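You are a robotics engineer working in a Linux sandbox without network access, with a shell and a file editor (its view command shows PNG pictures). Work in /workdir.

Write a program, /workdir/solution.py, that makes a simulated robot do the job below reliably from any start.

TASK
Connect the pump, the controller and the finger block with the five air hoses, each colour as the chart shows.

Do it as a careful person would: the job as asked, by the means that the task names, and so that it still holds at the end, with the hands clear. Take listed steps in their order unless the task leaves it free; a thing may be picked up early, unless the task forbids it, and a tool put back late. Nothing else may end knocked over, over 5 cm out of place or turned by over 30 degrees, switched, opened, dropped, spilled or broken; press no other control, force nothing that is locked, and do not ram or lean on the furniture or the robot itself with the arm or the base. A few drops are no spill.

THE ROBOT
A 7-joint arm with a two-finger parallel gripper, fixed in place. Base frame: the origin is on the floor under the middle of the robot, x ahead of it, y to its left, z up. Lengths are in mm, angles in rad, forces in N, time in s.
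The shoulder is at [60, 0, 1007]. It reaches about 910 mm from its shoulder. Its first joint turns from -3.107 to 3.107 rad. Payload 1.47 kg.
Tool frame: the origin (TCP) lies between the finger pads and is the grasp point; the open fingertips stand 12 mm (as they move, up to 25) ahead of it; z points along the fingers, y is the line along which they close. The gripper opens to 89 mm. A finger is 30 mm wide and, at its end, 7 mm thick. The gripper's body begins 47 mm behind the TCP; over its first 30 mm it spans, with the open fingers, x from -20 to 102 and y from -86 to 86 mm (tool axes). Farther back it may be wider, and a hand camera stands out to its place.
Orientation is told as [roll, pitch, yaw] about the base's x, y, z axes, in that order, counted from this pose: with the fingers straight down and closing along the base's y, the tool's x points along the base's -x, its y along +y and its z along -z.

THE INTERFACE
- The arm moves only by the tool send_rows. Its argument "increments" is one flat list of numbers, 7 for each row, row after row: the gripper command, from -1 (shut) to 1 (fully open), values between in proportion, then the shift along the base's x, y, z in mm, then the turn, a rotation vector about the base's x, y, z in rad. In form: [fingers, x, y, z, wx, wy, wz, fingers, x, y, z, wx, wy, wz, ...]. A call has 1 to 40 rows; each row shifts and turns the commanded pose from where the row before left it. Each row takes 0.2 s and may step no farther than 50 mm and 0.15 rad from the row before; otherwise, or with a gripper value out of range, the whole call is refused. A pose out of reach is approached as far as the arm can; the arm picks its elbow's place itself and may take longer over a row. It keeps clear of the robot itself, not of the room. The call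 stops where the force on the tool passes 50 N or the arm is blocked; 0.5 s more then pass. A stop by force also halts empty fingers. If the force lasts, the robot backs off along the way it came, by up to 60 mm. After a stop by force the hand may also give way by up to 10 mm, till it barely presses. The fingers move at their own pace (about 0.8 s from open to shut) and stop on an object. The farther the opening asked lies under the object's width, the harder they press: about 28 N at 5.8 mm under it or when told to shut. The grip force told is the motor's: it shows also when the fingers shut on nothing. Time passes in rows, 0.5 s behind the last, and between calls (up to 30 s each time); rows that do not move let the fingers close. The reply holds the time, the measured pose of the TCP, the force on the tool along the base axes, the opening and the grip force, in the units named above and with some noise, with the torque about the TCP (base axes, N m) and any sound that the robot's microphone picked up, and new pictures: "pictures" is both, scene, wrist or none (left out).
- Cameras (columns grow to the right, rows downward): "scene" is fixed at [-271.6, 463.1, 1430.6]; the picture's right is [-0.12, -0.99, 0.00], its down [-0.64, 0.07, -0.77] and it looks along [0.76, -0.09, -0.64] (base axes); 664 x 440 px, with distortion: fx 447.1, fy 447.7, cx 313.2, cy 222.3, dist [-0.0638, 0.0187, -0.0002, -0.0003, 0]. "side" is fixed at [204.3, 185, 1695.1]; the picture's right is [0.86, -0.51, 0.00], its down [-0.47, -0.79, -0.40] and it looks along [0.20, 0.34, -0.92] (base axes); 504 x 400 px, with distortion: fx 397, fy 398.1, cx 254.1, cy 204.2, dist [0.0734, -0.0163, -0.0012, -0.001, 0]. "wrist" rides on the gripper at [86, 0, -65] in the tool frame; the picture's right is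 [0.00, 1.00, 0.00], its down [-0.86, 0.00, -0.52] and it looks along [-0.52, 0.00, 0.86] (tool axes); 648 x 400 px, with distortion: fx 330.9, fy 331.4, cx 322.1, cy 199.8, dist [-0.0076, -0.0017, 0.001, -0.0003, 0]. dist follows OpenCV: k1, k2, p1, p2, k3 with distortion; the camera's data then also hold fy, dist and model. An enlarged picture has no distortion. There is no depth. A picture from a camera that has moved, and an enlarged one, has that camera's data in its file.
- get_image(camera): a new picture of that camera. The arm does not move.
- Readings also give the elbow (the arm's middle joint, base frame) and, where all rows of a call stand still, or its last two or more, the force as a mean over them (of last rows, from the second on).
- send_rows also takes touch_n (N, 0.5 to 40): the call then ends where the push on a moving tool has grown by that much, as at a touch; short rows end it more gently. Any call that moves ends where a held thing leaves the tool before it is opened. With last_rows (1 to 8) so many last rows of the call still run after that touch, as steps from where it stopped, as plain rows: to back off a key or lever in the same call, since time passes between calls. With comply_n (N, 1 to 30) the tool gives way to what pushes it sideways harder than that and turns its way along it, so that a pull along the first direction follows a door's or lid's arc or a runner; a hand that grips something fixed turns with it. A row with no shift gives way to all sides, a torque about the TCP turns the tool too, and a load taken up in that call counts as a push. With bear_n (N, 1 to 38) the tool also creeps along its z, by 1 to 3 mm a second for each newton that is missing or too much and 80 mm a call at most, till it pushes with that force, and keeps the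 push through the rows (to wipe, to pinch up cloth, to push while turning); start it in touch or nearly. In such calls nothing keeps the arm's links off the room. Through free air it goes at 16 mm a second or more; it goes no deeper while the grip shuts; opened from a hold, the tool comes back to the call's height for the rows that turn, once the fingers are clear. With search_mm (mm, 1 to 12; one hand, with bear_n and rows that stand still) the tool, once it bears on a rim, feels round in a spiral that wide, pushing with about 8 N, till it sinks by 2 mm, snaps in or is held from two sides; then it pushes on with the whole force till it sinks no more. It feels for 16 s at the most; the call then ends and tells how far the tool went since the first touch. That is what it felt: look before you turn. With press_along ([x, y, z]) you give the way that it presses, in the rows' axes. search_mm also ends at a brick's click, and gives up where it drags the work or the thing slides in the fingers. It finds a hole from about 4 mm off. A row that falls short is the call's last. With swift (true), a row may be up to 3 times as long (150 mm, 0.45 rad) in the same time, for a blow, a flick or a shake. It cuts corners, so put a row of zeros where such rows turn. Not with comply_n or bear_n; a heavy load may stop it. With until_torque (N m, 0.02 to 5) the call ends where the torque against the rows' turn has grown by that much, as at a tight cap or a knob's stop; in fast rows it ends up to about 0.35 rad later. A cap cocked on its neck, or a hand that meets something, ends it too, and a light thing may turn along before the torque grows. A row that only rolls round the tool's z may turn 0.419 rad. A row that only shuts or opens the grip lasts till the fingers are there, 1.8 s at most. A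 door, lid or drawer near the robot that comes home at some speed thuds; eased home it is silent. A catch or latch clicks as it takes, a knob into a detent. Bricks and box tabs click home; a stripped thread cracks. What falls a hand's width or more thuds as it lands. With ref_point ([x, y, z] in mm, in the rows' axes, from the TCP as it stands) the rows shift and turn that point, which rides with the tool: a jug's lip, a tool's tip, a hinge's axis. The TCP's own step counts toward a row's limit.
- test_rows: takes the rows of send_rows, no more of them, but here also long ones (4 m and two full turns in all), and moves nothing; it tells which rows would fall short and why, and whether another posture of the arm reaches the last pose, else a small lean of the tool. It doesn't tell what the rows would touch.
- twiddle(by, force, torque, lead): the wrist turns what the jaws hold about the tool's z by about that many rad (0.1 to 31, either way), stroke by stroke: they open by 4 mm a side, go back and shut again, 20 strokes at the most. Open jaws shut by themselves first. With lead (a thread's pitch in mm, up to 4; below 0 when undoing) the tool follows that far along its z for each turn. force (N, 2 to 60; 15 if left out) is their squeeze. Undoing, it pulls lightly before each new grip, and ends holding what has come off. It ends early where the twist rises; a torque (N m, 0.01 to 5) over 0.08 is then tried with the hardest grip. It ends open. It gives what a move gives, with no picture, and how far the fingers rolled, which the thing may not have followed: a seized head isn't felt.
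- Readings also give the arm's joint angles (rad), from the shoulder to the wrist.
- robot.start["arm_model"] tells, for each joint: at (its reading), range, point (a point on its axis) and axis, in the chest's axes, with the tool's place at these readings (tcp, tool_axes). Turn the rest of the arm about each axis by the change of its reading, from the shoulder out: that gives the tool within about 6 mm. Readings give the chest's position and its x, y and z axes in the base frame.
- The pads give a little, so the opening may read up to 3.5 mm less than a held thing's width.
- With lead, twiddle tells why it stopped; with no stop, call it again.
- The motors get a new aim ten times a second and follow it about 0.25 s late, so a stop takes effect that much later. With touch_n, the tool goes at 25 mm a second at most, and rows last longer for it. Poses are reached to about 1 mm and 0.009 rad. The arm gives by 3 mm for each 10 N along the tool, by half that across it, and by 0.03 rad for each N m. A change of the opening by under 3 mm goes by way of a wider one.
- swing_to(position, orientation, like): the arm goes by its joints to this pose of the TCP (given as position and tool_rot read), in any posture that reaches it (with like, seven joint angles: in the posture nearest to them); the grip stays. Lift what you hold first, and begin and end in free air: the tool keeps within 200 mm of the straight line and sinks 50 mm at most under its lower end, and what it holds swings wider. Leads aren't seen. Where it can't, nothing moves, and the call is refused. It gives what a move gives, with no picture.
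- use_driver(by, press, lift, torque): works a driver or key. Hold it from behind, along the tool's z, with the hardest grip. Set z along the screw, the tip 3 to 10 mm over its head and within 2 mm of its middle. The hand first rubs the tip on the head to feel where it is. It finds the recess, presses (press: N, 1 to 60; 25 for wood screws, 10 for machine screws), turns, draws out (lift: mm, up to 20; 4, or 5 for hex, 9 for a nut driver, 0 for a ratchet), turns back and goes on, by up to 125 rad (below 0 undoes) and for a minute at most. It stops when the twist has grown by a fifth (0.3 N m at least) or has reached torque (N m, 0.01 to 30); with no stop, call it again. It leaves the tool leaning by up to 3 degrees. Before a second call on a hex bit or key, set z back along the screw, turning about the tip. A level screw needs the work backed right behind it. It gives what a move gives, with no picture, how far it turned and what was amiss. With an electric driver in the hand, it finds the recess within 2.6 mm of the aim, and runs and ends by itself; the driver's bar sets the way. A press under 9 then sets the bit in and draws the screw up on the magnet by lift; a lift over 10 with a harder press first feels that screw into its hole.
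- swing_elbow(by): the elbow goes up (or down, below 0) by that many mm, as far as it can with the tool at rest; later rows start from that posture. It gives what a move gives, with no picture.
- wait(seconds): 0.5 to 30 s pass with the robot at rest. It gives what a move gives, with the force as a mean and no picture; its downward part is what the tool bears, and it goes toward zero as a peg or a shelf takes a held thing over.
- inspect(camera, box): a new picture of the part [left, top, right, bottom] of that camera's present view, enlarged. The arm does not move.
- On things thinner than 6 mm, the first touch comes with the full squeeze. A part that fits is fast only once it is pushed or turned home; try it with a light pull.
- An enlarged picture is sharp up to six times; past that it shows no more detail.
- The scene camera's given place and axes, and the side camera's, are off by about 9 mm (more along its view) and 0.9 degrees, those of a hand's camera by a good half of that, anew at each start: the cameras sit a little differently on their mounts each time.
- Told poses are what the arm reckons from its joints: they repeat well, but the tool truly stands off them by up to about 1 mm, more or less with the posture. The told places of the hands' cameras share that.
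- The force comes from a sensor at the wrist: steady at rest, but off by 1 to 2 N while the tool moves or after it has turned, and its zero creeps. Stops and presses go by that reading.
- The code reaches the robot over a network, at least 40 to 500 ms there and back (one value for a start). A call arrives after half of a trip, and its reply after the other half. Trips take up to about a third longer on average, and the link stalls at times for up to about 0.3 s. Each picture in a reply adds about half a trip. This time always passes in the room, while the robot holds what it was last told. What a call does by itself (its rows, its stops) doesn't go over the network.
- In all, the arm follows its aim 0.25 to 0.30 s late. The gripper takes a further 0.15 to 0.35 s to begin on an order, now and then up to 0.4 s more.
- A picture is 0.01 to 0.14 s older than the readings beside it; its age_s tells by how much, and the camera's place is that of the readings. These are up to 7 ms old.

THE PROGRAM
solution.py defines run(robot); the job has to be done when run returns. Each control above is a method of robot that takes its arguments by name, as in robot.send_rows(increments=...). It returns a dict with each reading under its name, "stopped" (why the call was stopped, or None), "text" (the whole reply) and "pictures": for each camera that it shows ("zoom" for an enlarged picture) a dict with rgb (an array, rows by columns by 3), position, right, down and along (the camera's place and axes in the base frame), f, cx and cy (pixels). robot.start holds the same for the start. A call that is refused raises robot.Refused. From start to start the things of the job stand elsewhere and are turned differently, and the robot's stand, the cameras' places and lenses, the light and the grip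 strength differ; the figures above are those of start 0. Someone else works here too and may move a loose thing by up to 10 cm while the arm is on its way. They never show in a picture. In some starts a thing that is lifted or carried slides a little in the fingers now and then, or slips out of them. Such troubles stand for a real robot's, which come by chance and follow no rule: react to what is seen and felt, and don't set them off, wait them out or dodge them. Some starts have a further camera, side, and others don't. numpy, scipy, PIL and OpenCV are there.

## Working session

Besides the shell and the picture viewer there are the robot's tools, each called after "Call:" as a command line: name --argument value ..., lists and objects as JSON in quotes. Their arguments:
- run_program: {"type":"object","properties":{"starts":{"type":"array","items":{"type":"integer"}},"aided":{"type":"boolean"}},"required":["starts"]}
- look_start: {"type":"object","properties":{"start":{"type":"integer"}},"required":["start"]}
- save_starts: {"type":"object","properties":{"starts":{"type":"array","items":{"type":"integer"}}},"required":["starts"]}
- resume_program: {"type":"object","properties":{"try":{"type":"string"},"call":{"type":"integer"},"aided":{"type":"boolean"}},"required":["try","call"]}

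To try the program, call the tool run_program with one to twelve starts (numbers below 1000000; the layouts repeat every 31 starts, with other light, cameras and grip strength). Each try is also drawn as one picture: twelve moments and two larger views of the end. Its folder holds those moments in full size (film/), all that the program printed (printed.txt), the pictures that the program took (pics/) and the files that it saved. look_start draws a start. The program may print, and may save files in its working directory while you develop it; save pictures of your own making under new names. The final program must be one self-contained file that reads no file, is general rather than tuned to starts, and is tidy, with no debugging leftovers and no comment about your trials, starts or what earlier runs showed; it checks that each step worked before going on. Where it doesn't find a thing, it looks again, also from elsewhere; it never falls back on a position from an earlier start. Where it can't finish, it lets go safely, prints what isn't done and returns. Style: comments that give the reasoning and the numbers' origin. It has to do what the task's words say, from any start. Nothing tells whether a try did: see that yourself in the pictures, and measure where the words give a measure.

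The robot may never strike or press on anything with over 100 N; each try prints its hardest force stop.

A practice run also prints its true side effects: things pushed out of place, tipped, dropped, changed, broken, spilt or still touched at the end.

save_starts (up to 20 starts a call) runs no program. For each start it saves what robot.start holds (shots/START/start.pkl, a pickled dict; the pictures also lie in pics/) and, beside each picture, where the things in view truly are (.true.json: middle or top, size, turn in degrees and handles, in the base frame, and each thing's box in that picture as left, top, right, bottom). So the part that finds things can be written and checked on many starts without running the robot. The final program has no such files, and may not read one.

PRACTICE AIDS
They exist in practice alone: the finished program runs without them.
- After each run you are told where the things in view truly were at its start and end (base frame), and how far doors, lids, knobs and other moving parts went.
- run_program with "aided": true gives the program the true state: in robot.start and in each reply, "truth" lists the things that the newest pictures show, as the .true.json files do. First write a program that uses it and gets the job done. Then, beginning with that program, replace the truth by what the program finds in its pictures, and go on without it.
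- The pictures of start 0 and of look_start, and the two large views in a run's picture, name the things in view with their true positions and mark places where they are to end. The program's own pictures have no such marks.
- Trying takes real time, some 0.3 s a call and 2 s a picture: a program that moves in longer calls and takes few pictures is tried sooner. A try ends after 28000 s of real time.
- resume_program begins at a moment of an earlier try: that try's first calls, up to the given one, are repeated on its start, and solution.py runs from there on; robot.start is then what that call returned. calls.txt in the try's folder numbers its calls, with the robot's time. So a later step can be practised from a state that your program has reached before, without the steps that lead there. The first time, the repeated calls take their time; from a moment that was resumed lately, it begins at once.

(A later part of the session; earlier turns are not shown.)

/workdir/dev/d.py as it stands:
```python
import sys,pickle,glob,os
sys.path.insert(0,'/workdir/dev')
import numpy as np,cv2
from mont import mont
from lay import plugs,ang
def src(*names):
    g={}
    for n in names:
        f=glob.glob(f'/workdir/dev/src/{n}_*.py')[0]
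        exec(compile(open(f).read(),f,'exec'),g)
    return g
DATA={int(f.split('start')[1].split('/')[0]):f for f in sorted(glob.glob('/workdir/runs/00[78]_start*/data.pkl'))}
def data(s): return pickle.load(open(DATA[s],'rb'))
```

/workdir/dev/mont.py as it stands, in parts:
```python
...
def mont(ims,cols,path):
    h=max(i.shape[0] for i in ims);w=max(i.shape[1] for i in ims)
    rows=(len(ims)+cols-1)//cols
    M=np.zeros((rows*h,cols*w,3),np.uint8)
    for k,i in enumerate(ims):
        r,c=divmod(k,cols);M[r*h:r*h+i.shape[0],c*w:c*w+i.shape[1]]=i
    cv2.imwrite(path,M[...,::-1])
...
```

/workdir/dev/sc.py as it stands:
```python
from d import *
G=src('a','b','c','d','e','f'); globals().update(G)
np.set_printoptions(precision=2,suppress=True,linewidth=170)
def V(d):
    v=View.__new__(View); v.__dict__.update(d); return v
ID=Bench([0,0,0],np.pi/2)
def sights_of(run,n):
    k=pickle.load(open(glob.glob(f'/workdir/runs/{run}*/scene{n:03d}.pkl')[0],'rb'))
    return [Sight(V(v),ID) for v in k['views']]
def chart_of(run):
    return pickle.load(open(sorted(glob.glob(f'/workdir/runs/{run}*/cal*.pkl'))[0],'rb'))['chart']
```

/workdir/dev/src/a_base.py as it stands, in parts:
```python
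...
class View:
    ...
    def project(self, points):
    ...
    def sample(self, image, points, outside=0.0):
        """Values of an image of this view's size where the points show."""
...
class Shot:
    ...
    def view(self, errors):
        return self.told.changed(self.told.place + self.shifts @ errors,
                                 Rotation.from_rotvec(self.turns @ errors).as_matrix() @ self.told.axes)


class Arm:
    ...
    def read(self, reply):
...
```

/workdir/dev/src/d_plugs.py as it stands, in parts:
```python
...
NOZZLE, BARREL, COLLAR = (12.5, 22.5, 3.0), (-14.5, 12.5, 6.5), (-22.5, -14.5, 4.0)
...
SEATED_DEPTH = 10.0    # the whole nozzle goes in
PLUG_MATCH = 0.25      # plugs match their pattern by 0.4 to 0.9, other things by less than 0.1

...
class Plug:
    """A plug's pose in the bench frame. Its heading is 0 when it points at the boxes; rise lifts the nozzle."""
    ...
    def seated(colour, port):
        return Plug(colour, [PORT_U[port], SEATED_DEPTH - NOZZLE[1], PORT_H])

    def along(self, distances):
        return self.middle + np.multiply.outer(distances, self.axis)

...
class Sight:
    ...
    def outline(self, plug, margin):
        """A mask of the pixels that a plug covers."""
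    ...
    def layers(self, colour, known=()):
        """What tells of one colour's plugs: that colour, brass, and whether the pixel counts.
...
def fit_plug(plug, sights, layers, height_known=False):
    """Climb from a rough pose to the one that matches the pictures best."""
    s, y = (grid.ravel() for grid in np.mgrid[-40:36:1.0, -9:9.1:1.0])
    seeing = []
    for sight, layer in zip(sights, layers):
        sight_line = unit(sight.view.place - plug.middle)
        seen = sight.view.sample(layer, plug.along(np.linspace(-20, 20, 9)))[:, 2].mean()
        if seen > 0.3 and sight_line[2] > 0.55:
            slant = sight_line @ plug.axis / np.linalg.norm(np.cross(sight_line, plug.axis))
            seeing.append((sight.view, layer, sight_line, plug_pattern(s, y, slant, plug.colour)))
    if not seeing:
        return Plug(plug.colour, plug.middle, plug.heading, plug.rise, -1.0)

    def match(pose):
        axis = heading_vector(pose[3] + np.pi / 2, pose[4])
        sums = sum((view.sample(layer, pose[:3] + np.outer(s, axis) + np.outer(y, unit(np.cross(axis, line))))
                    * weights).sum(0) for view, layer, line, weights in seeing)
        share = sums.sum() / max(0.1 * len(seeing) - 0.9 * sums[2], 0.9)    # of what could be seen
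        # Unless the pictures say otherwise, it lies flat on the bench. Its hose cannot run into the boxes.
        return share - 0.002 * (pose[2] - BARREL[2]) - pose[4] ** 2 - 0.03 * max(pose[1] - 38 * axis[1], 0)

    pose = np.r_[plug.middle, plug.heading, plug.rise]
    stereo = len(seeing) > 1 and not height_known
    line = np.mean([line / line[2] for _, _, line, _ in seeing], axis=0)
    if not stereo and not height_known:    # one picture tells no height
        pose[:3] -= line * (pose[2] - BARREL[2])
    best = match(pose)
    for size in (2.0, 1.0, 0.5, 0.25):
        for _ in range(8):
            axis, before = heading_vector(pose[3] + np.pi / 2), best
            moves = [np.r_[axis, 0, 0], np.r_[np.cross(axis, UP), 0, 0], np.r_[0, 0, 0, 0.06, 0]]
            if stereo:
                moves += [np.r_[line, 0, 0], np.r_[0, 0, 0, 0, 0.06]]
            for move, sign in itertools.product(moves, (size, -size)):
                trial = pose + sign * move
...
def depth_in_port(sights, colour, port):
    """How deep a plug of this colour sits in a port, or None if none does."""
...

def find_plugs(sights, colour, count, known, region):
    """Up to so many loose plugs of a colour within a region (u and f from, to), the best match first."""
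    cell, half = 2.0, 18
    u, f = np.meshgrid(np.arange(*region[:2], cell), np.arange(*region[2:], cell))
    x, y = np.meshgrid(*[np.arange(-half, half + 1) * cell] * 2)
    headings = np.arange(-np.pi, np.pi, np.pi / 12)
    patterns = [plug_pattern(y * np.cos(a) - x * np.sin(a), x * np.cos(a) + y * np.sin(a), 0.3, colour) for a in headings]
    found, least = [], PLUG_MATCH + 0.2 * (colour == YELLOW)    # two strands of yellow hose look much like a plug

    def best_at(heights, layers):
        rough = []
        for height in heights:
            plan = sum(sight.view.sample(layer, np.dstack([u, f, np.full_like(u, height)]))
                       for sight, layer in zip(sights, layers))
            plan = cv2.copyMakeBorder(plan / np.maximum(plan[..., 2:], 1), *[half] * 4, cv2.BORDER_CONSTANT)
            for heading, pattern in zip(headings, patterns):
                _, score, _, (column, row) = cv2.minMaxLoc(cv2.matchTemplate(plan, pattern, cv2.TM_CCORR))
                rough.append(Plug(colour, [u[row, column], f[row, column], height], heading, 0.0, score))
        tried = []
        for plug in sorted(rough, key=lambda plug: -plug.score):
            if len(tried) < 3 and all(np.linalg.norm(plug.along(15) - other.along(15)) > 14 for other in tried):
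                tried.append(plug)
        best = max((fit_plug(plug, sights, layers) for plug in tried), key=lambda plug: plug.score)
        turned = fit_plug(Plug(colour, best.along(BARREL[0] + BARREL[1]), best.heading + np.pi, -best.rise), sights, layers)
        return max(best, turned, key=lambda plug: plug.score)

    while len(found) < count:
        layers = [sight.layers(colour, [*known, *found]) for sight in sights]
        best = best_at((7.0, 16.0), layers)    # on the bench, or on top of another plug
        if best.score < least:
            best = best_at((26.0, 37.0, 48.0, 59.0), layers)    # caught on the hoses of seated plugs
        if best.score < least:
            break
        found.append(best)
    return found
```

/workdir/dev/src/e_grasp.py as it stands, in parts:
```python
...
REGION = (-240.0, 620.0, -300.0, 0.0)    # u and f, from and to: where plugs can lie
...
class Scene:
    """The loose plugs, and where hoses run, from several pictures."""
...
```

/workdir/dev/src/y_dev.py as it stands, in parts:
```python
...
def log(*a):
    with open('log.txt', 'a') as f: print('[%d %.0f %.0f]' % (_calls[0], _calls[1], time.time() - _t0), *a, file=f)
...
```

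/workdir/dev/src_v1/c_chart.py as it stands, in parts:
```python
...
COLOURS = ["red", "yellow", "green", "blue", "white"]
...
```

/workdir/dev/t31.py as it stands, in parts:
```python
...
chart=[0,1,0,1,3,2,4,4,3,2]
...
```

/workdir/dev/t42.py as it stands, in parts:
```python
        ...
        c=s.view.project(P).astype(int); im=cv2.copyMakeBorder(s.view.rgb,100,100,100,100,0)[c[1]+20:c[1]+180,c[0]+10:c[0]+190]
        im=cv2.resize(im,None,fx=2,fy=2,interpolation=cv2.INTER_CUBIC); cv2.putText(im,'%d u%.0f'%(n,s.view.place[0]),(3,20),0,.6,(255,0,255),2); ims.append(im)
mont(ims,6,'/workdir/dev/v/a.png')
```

View /workdir/dev/v/a.png

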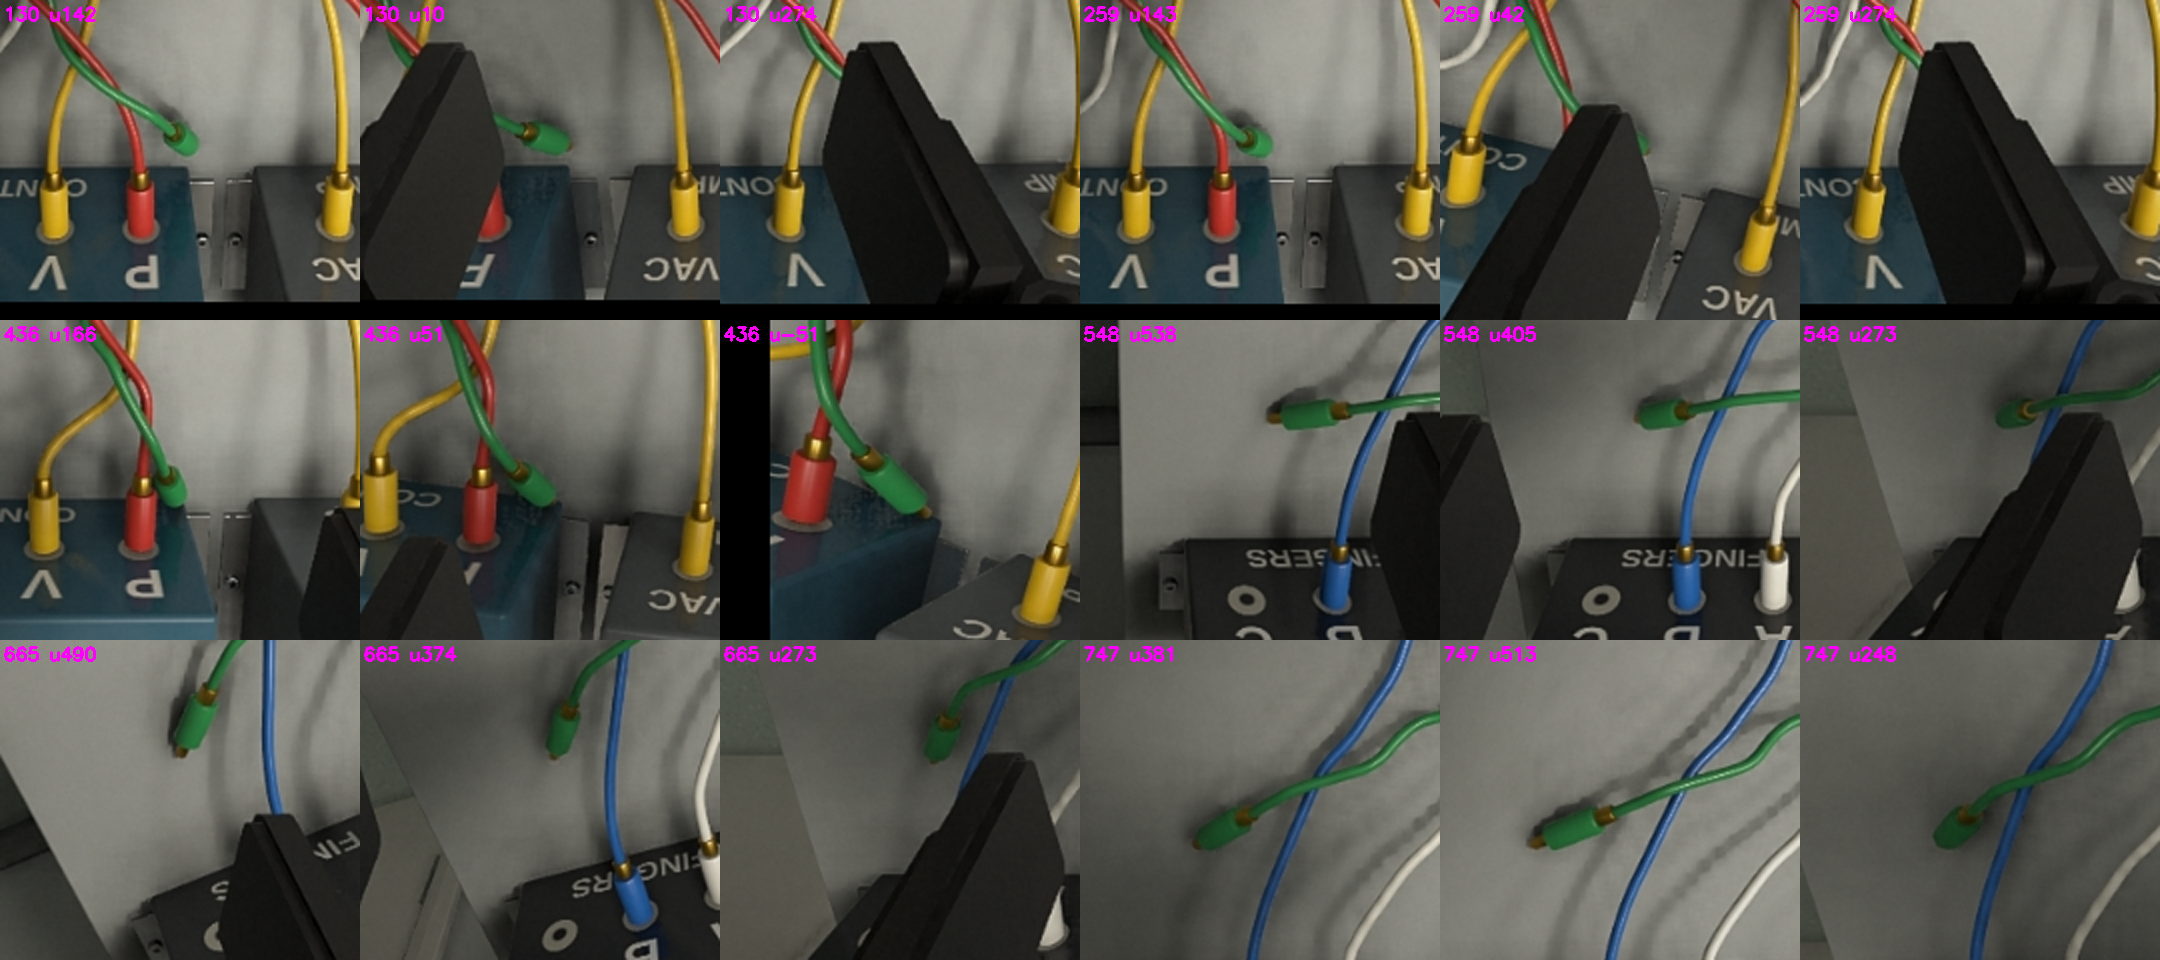

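```bash
cd /workdir/dev; cp -r src src_025; python3 - <<'E'
import re
p='src/d_plugs.py'; s=open(p).read()
s=s.replace("""        if seen > 0.3 and sight_line[2] > 0.55:
""","""        if seen > 0.3 and sight_line[2] > 0.55 and abs(sight_line @ plug.axis) < 0.93:
""")
s=s.replace("""        # Unless the pictures say otherwise, it lies flat on the bench. Its hose cannot run into the boxes.
        return share - 0.002 * (pose[2] - BARREL[2]) - pose[4] ** 2 - 0.03 * max(pose[1] - 38 * axis[1], 0)
""","""        # Unless the pictures say otherwise, it lies low and as steep as supposed. Its hose cannot run into the boxes.
        return (share - 0.002 * (pose[2] - BARREL[2]) - (pose[4] - plug.rise) ** 2
                - 0.03 * max(pose[1] - 38 * axis[1], 0))
""")
s=s.replace("""    if not stereo and not height_known:    # one picture tells no height
        pose[:3] -= line * (pose[2] - BARREL[2])
""","""    if not stereo and not height_known:    # one picture tells no height
        pose[:3] -= line * (pose[2] - BARREL[2] - 13 * abs(plug.rise))
""")
s=s.replace("""    def best_at(heights, layers):""","""    def best_at(heights, rise, layers):""")
s=s.replace("""rough.append(Plug(colour, [u[row, column], f[row, column], height], heading, 0.0, score))""","""rough.append(Plug(colour, [u[row, column], f[row, column], height], heading, rise, score))""")
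s=s.replace("""        turned = fit_plug(Plug(colour, best.along(BARREL[0] + BARREL[1]), best.heading + np.pi, -best.rise), sights, layers)
        return max(best, turned, key=lambda plug: plug.score)
""","""        turned = fit_plug(Plug(colour, best.along(BARREL[0] + BARREL[1]), best.heading + np.pi, rise), sights, layers)
        best = max(best, turned, key=lambda plug: plug.score)
        return fit_plug(best, sights, layers) if abs(best.rise - rise) > 0.1 else best
""")
s=s.replace("""        best = best_at((7.0, 16.0), layers)    # on the bench, or on top of another plug
        if best.score < least:
            best = best_at((26.0, 37.0, 48.0, 59.0), layers)    # caught on the hoses of seated plugs
""","""        best = best_at((7.0, 16.0), 0.0, layers)    # on the bench, or on top of another plug
        if best.score < least + 0.15:
            # Among the hoses of seated plugs it may be caught high up, or stand on its nozzle.
            best = max(best, best_at((26.0, 37.0, 48.0, 59.0), 0.0, layers), best_at((13.0, 21.0), -0.45, layers),
                       best_at((19.0, 28.0), -0.85, layers), key=lambda plug: plug.score - 0.1 * abs(plug.rise))
""")
open(p,'w').write(s)
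E
cat > t43.py <<'E'
from sc import *
import re,time
run=sys.argv[1]; chart=chart_of(run)
d=glob.glob(f'/workdir/runs/{run}*')[0]
for l in open(d+'/log.txt'):
    m=re.match(r'\[(\d+) .*in ports(.*)',l)
    if not m: continue
    n=int(m[1])
    if len(sys.argv)>2 and str(n) not in sys.argv[2:]: continue
    S=sights_of(run,n); t=time.time()
    ports={p:depth_in_port(S,chart[p],p) for p in range(10)}; ports={p:x for p,x in ports.items() if x is not None}
    sc=Scene(S,chart,ports)
    print(n,'was MISSING' if 'MISS' in l else '','MISSING' if len(ports)+len(sc.loose)<10 else '',' '.join('%s%.0f,%.0f,%.0f %.0f° r%.2f s%.2f |'%(COLOURS[p.colour][0],*p.middle,np.degrees(p.heading),p.rise,p.score) for p in sc.loose),'%.1fs'%(time.time()-t),flush=True)
E
python3 t43.py 025_start114 130 146 184 190 259 277 297 322 356 390 420 436 458 482 489 506 513 531 548 561 569 585 592 609 615 631 648 665 747
```

```text
130 was MISSING MISSING g285,-20,10 -16° r-0.27 s0.44 | b487,-85,6 23° r0.00 s0.71 | b445,-104,6 24° r0.00 s0.71 | w355,-4,7 -73° r-0.01 s0.51 | 4.4s
146 was MISSING MISSING g288,-20,10 -21° r-0.24 s0.54 | b445,-104,6 24° r0.00 s0.71 | b487,-86,6 24° r0.00 s0.72 | w354,-3,7 -73° r0.00 s0.61 | 4.6s
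184 was MISSING MISSING b445,-104,6 24° r0.00 s0.74 | b487,-85,6 23° r0.00 s0.73 | w327,-7,7 -84° r0.01 s0.64 | 3.4s
190 was MISSING MISSING b487,-85,6 24° r0.00 s0.71 | b445,-104,6 24° r0.00 s0.71 | w328,-7,7 -84° r0.00 s0.47 | 3.9s
259 was MISSING MISSING w330,-6,6 -83° r0.00 s0.59 | 2.8s
277 was MISSING MISSING w320,-7,7 -83° r-0.03 s0.51 | 2.9s
297 was MISSING MISSING w320,-7,7 -83° r-0.03 s0.45 | 3.0s
322 was MISSING MISSING w325,-8,7 -83° r-0.01 s0.45 | 3.0s
356 was MISSING MISSING w327,-8,8 -87° r0.10 s0.66 | 3.1s
390 was MISSING MISSING w315,-10,7 -67° r0.00 s0.51 | 2.9s
420 was MISSING  g122,-23,20 14° r-0.75 s0.42 | w328,-105,7 -78° r-0.06 s0.51 | 3.6s
436 was MISSING MISSING w302,-54,7 -57° r0.00 s0.49 | 3.0s
458 was MISSING MISSING  2.0s
482 was MISSING MISSING  2.2s
489 was MISSING MISSING  2.2s
506 was MISSING MISSING  2.2s
513 was MISSING MISSING  2.2s
531   g-59,-188,10 47° r-0.30 s0.57 | 0.9s
548 was MISSING MISSING  2.0s
561 was MISSING MISSING  2.1s
569 was MISSING MISSING  2.1s
585 was MISSING  g360,-125,16 -79° r-0.70 s0.51 | 2.8s
592   g362,-125,15 -83° r-0.57 s0.42 | 1.0s
609 was MISSING MISSING  2.3s
615 was MISSING MISSING  2.4s
631   g438,-152,13 -69° r-0.51 s0.53 | 2.8s
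648   g464,-100,11 -38° r-0.36 s0.42 | 1.0s
665 was MISSING MISSING  2.4s
747 was MISSING  g460,-105,13 -54° r-0.51 s0.37 | 2.6s
```

```bash
cd /workdir/dev; cat src/c_chart.py | head -30; cat > t44.py <<'E'
from sc import *
run='025_start114'; chart=chart_of(run)
ims=[]
for n,P,hd,r in ((130,[112,-28,20],0.8,-0.85),(259,[118,-28,20],0.8,-0.85),(548,[482,-85,14],-1.5,-0.5),(665,[482,-90,14],-0.4,-0.4),(609,[390,-115,14],-1.3,-0.6),(569,[400,-115,14],-1.3,-0.6)):
    S=sights_of(run,n); P=np.array(P,float)
    L=[s.layers(2,[Plug.seated(chart[p],p) for p in range(4)]) for s in S]
    best=max((fit_plug(Plug(2,P+[a,b,0],hd,r),S,L) for a in (-20,-10,0,10,20) for b in (-20,-10,0,10,20)),key=lambda p:p.score); b2=fit_plug(best,S,L)
    print(n,[(p.middle.round(1),round(p.heading,2),round(p.rise,2),round(p.score,2)) for p in (best,b2)],[round(float(fit_plug(b2,[s],[l],True).score),2) for s,l in zip(S,L)])
    for s,l in sorted(zip(S,L),key=lambda s:abs(s[0].view.place[0]-P[0]))[:3]:
        c=s.view.project(b2.middle).astype(int)
        for im in (s.view.rgb.copy(),(l*[255,255,60]).astype(np.uint8)):
            im=np.ascontiguousarray(im); cs,_=cv2.findContours(s.outline(b2,0).astype(np.uint8),0,1); cv2.drawContours(im,cs,-1,(255,0,255),1)
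            im=cv2.copyMakeBorder(im,100,100,100,100,0)[c[1]+60:c[1]+140,c[0]+50:c[0]+150]
            im=cv2.resize(im,None,fx=2.5,fy=2.5,interpolation=cv2.INTER_CUBIC); cv2.putText(im,'%d u%.0f'%(n,s.view.place[0]),(3,20),0,.6,(255,0,255),2); ims.append(im)
mont(ims,6,'/workdir/dev/v/a.png')
E
python3 t44.py
```

```text
# ---------------------------------------------------------------- colours and the chart

COLOURS = ["red", "yellow", "green", "blue", "white"]
YELLOW, WHITE = 1, 4
HUES = np.array([2, 45, 138, 220], np.float32)    # degrees, once the camera's cast is taken out
CHART_SLOTS = np.array([0, 1, 3, 4, 5, 6, 7, 9, 10, 11])    # the chart leaves a gap between two boxes


def colour_maps(balanced):
    """How red, yellow (or brass), green and blue each pixel is, from 0 to 1. Mid grey must be (1, 1, 1)."""
    hue, saturation, value = cv2.split(cv2.cvtColor(balanced, cv2.COLOR_RGB2HSV))
    strength = np.clip((saturation - 0.12) / 0.3, 0, 1) * np.clip((value - 0.1) / 0.1, 0, 1)
    off = np.abs((hue[..., None] - HUES + 180) % 360 - 180)
    return strength[..., None] * np.clip((22 - off) / 10, 0, 1)


def read_chart(view):
    """The colour that the chart gives to each port, from left to right, or None.

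    A cut across the chart just under its row of ports meets each of the four
    coloured lines twice. The uneven spacing tells which two places are left,
    and there the white line's dark outline has to show. Many cuts vote.
    """
    picture = view.rgb[::-1, ::-1].astype(np.float32)    # the hand camera sees the room upside down
    picture /= np.median(picture.reshape(-1, 3), 0).astype(np.float32)
    height, width = picture.shape[:2]
    votes = collections.Counter()
    for slant in range(-8, 9, 4):
130 [(array([116.2, -28.1,  15.7]), np.float64(0.35), np.float64(-0.67), np.float64(0.28)), (array([116.9, -28.4,  15.7]), np.float64(0.24), np.float64(-0.7), np.float64(0.47))] [0.51, 0.32, -1.0, -1.0, -1.0, -1.0]
259 [(array([119.1, -27.2,  17.4]), np.float64(0.42), np.float64(-0.73), np.float64(0.24)), (array([120.6, -26.3,  16. ]), np.float64(0.34), np.float64(-0.73), np.float64(0.47))] [0.42, -1.0, -1.0, -1.0, 0.11, -1.0]
548 [(array([459.9, -85.4,  15. ]), np.float64(-1.0), np.float64(-0.58), np.float64(0.41)), (array([459.1, -85.6,  14.8]), np.float64(-0.93), np.float64(-0.64), np.float64(0.45))] [0.51, 0.28, -1.0, -1.0, -1.0, -1.0]
665 [(array([458.7, -90.7,  11.7]), np.float64(-0.6), np.float64(-0.4), np.float64(0.32)), (array([458.9, -91. ,  11.9]), np.float64(-0.6), np.float64(-0.42), np.float64(0.26))] [0.53, 0.32, 0.27, 0.09, -1.0, -1.0]
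609 [(array([ 363.4, -120.2,   14. ]), np.float64(-0.92), np.float64(-0.54), np.float64(-0.58)), (array([ 362.6, -120.5,   14. ]), np.float64(-0.92), np.float64(-0.51), np.float64(-0.58))] [-0.53, -0.51, -0.57, -0.58, -1.0, -1.0]
569 [(array([ 398.3, -113.7,   14.3]), np.float64(-1.33), np.float64(-0.6), np.float64(-0.56)), (array([ 398.3, -113.7,   14.3]), np.float64(-1.33), np.float64(-0.6), np.float64(-0.57))] [-1.0, -1.0, -1.0, -0.6, -0.5, -0.51]
```

View /workdir/dev/v/a.png

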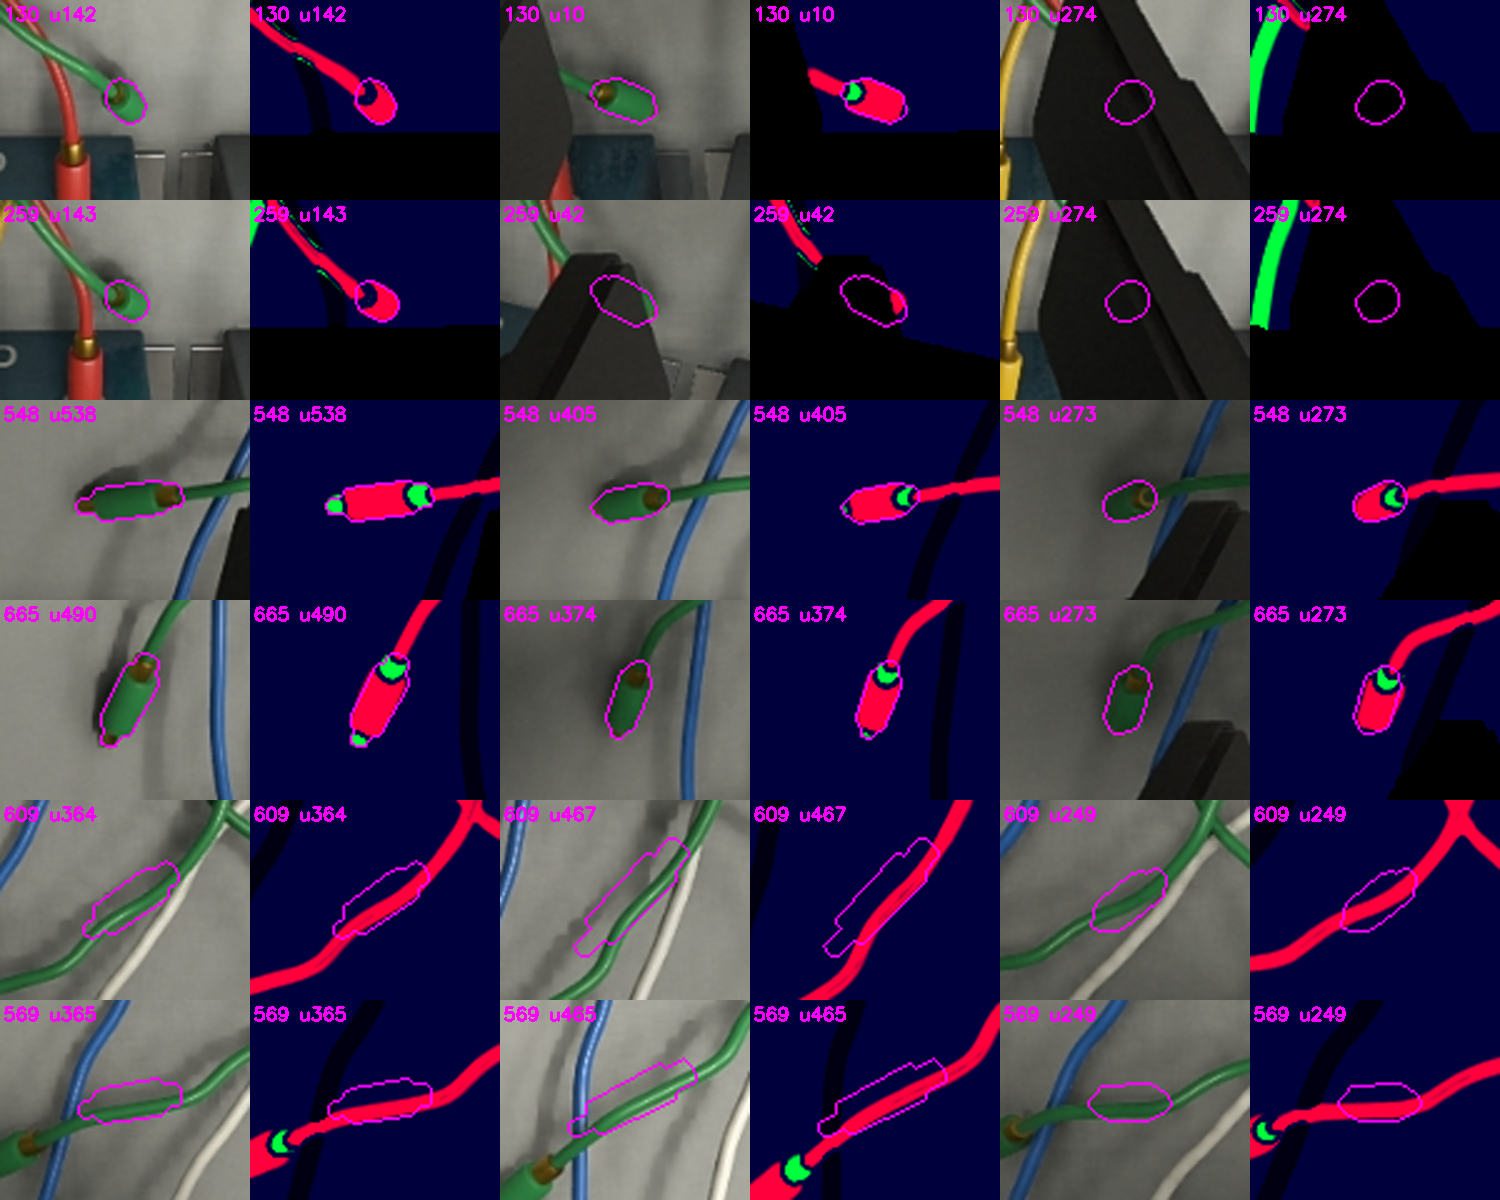

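```bash
cd /workdir/dev; python3 - <<'E'
p='src/d_plugs.py'; s=open(p).read()
i=s.index("    def best_at(heights, rise, layers):")
s=s[:i]+'''    def plan_at(height, layers):
        plan = sum(sight.view.sample(layer, np.dstack([u, f, np.full_like(u, height)]))
                   for sight, layer in zip(sights, layers))
        return plan / np.maximum(plan[..., 2:], 1)

    def best_of(rough, layers):
        """Fit all, and the best once more if it has tilted, as it then looks different."""
        best, start = max(((fit_plug(plug, sights, layers), plug) for plug in rough), key=lambda pair: pair[0].score)
        return fit_plug(best, sights, layers) if start.rise or abs(best.rise) > 0.1 else best

    def lying(heights, layers):
        rough = []
        for height in heights:
            plan = cv2.copyMakeBorder(plan_at(height, layers), *[half] * 4, cv2.BORDER_CONSTANT)
            for heading, pattern in zip(headings, patterns):
                _, score, _, (column, row) = cv2.minMaxLoc(cv2.matchTemplate(plan, pattern, cv2.TM_CCORR))
                rough.append(Plug(colour, [u[row, column], f[row, column], height], heading, 0.0, score))
        tried = []
        for plug in sorted(rough, key=lambda plug: -plug.score):
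            if len(tried) < 3 and all(np.linalg.norm(plug.along(15) - other.along(15)) > 14 for other in tried):
                tried.append(plug)
        best = best_of(tried, layers)
        turned = best_of([Plug(colour, best.along(BARREL[0] + BARREL[1]), best.heading + np.pi)], layers)
        return max(best, turned, key=lambda plug: plug.score)

    def standing(height, layers):
        """A steep plug looks different from each side, but it is the thickest patch of its colour."""
        row, column = np.unravel_index(gaussian_filter(plan_at(height, layers)[..., 0], 4 / cell).argmax(), u.shape)
        middle = [u[row, column], f[row, column], height]
        return best_of([Plug(colour, middle, heading, -np.arcsin(height / 25)) for heading in headings[::3]], layers)

    while len(found) < count:
        layers = [sight.layers(colour, [*known, *found]) for sight in sights]
        best = lying((7.0, 16.0), layers)    # on the bench, or on top of another plug
        if best.score < least + 0.15:
            # Among the hoses of seated plugs it may be caught high up, or hang with its nozzle on the bench.
            best = max(best, lying((26.0, 37.0, 48.0, 59.0), layers), standing(12.0, layers), standing(18.0, layers),
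                       key=lambda plug: plug.score - 0.1 * abs(plug.rise))
        if best.score < least:
            break
        found.append(best)
    return found
'''
open(p,'w').write(s)
E
python3 t43.py 025_start114 130 146 184 190 259 277 297 322 356 390 420 436 458 482 489 506 513 531 548 561 569 585 592 609 615 631 648 665 747
```

```text
130 was MISSING  g285,-20,10 -16° r-0.27 s0.44 | g117,-28,16 16° r-0.70 s0.47 | b487,-85,6 23° r0.00 s0.71 | b445,-104,6 24° r0.00 s0.71 | w355,-4,7 -73° r-0.01 s0.51 | 5.0s
146 was MISSING  g288,-20,10 -21° r-0.24 s0.54 | g115,-30,14 18° r-0.59 s0.25 | b445,-104,6 24° r0.00 s0.71 | b487,-86,6 24° r0.00 s0.72 | w354,-3,7 -73° r0.00 s0.61 | 5.1s
184 was MISSING MISSING b445,-104,6 24° r0.00 s0.74 | b487,-85,6 23° r0.00 s0.73 | w327,-7,7 -84° r0.01 s0.64 | 3.6s
190 was MISSING  g126,-25,16 12° r-0.71 s0.37 | b487,-85,6 24° r0.00 s0.71 | b445,-104,6 24° r0.00 s0.71 | w328,-7,7 -84° r0.00 s0.47 | 4.4s
259 was MISSING  g120,-26,16 18° r-0.74 s0.48 | w330,-6,6 -83° r0.00 s0.59 | 3.2s
277 was MISSING  g121,-28,17 20° r-0.79 s0.50 | w320,-7,7 -83° r-0.03 s0.51 | 3.5s
297 was MISSING  g122,-27,16 22° r-0.76 s0.51 | w320,-7,7 -83° r-0.03 s0.45 | 3.3s
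322 was MISSING  g120,-28,16 23° r-0.71 s0.50 | w325,-8,7 -83° r-0.01 s0.45 | 3.3s
356 was MISSING  g118,-29,22 26° r-0.68 s0.45 | w327,-8,8 -87° r0.10 s0.66 | 3.5s
390 was MISSING  g118,-26,19 19° r-0.76 s0.50 | w315,-10,7 -67° r0.00 s0.51 | 3.3s
420 was MISSING  g121,-25,22 8° r-0.77 s0.30 | w328,-105,7 -78° r-0.06 s0.51 | 3.9s
436 was MISSING  g123,-16,20 13° r-0.76 s0.39 | w302,-54,7 -57° r0.00 s0.49 | 4.0s
458 was MISSING  g120,-16,16 14° r-0.74 s0.29 | 2.4s
482 was MISSING MISSING  3.0s
489 was MISSING MISSING  3.3s
506 was MISSING MISSING  2.9s
513 was MISSING  g109,-57,11 13° r-0.35 s0.45 | 2.9s
531   g-59,-188,10 47° r-0.30 s0.57 | 1.1s
548 was MISSING  g459,-86,15 -53° r-0.65 s0.39 | 2.8s
561 was MISSING  g446,-100,15 -60° r-0.65 s0.43 | 3.1s
569 was MISSING  g446,-100,15 -60° r-0.65 s0.43 | 2.8s
585 was MISSING  g360,-125,16 -78° r-0.73 s0.52 | 3.6s
592   g362,-125,15 -83° r-0.57 s0.42 | 1.2s
609 was MISSING  g458,-83,15 -54° r-0.67 s0.37 | 2.5s
615 was MISSING  g458,-83,15 -54° r-0.64 s0.38 | 2.7s
631   g437,-153,13 -69° r-0.53 s0.52 | 3.2s
648   g464,-100,11 -38° r-0.36 s0.42 | 1.0s
665 was MISSING MISSING  2.7s
747 was MISSING  g460,-105,13 -54° r-0.50 s0.36 | 2.5s
```

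```bash
cd /workdir/dev; cat > t45.py <<'E'
from sc import *
run=sys.argv[1]; chart=chart_of(run); col=int(sys.argv[2])
G['PLUG_MATCH']=-1
ims=[]
for n in map(int,sys.argv[3:]):
    S=sights_of(run,n)
    ports={p:depth_in_port(S,chart[p],p) for p in range(10)}; known=[Plug.seated(chart[p],p) for p,x in ports.items() if x is not None]
    G['PLUG_MATCH']=0.25
    src=open('src/d_plugs.py').read().replace('        if best.score < least:\n            break\n','')
    g=dict(G); exec(src,g)
    b2=g['find_plugs'](S,col,2-sum(k.colour==col for k in known),known,REGION)[-1]
    L=[s.layers(col,known) for s in S]
    print(n,[(p.middle.round(1),round(p.heading,2),round(p.rise,2),round(p.score,2)) for p in (b2,)],[round(float(fit_plug(b2,[s],[l],True).score),2) for s,l in zip(S,L)])
    for s,l in sorted(zip(S,L),key=lambda s:abs(s[0].view.place[0]-b2.middle[0]))[:3]:
        c=s.view.project(b2.middle).astype(int).clip(0,[647,399])
        for im in (s.view.rgb.copy(),(l*[255,255,60]).astype(np.uint8)):
            im=np.ascontiguousarray(im); cs,_=cv2.findContours(s.outline(b2,0).astype(np.uint8),0,1); cv2.drawContours(im,cs,-1,(255,0,255),1)
            im=cv2.copyMakeBorder(im,100,100,100,100,0)[c[1]+60:c[1]+140,c[0]+50:c[0]+150]
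            im=cv2.resize(im,None,fx=2.2,fy=2.2,interpolation=cv2.INTER_CUBIC); cv2.putText(im,'%d u%.0f'%(n,s.view.place[0]),(3,20),0,.6,(255,0,255),2); ims.append(im)
mont(ims,6,'/workdir/dev/v/a.png')
E
python3 t45.py 025_start114 2 184 482 489 506 665
```

```text
184 [(array([129. , -21.9,  19.5]), np.float64(0.98), np.float64(-1.0), np.float64(0.21))] [-1.0, -1.0, 0.14, 0.16]
482 [(array([139.5, -53.8,  11.6]), np.float64(-0.09), np.float64(-0.4), np.float64(-0.02))] [0.56, 0.44, -0.04, -0.47, -0.08, -1.0]
489 [(array([139.2, -53.4,  11.1]), np.float64(-0.06), np.float64(-0.35), np.float64(-0.06))] [-1.0, -0.73, -0.29, -0.07, 0.41, 0.52]
506 [(array([108.7, -57.7,  11.4]), np.float64(0.2), np.float64(-0.38), np.float64(0.22))] [0.55, 0.4, 0.24, 0.05, -1.0, -1.0]
665 [(array([458.2, -91.5,  12.2]), np.float64(-0.58), np.float64(-0.44), np.float64(0.24))] [0.52, 0.34, 0.3, 0.15, -1.0, -1.0]
```

View /workdir/dev/v/a.png

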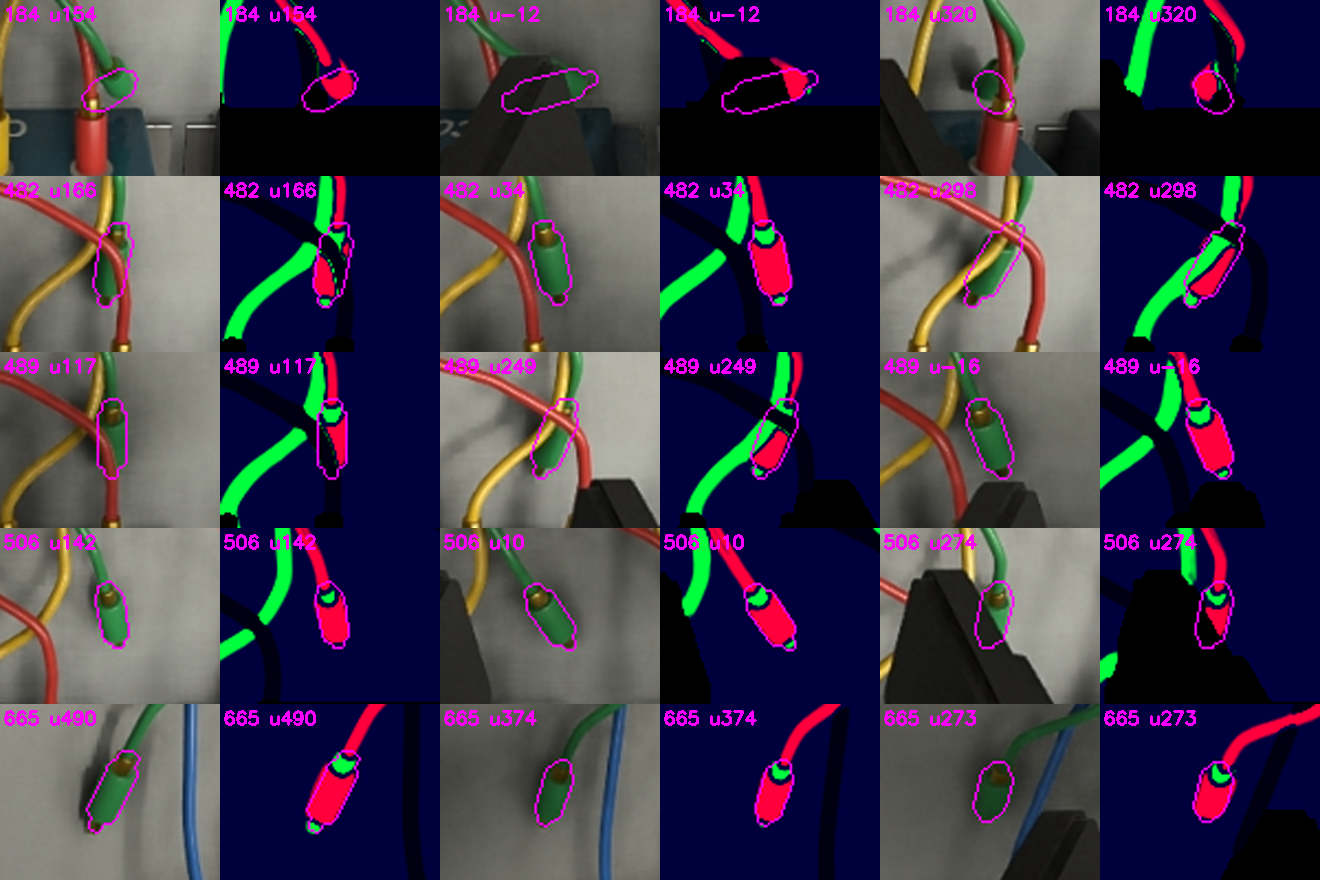

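```bash
cd /workdir/dev; cat > t46.py <<'E'
from sc import *
import re,time
for d in sorted(sum((glob.glob(f'/workdir/runs/{a}*') for a in sys.argv[1:]),[])):
    run=d.split('/')[-1]
    if '114' in run or not os.path.exists(d+'/log.txt'): continue
    chart=chart_of(run); L=open(d+'/log.txt').read().split('\n'); k=0
    for l,l2 in zip(L,L[1:]):
        m=re.match(r'\[(\d+) .*in ports(.*)',l)
        if not m: continue
        n=int(m[1]); old=re.findall(r'([rygbw])(-?\d+),(-?\d+),(-?\d+)°',l2)
        S=sights_of(run,n)
        ports={p:depth_in_port(S,chart[p],p) for p in range(10)}; ports={p:x for p,x in ports.items() if x is not None}
        known=[Plug.seated(chart[p],p) for p in ports]; loose=[]
        for c in (0,2,3,4,1): loose+=find_plugs(S,c,2-sum(p.colour==c for p in known),known+loose,REGION)
        new=[p for p in loose if not any(COLOURS[p.colour][0]==o[0] and np.hypot(p.middle[0]-int(o[1]),p.middle[1]-int(o[2]))<3 and abs(np.degrees(p.heading)-int(o[3]))<6 for o in old) or abs(p.rise)>0.2]
        k+=1
        if new or len(loose)+len(ports)<10:
            print(run,n,'was MISSING' if 'MISS' in l else '','MISSING' if len(ports)+len(loose)<10 else '',' '.join('%s%.0f,%.0f,%.0f %.0f° r%.2f s%.2f |'%(COLOURS[p.colour][0],*p.middle,np.degrees(p.heading),p.rise,p.score) for p in new if old or abs(p.rise)>0.1 or p.score<0.4),'OLD',[','.join(o) for o in old if any(COLOURS[p.colour][0]==o[0] for p in new)],flush=True)
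    print(run,k,'scenes',flush=True)
E
export OMP_NUM_THREADS=1 OPENBLAS_NUM_THREADS=1; (python3 t46.py 017 019 > v/r1.txt 2>&1 &); (python3 t46.py 023 025 > v/r2.txt 2>&1 &); sleep 5; echo started
```

```text
started
```

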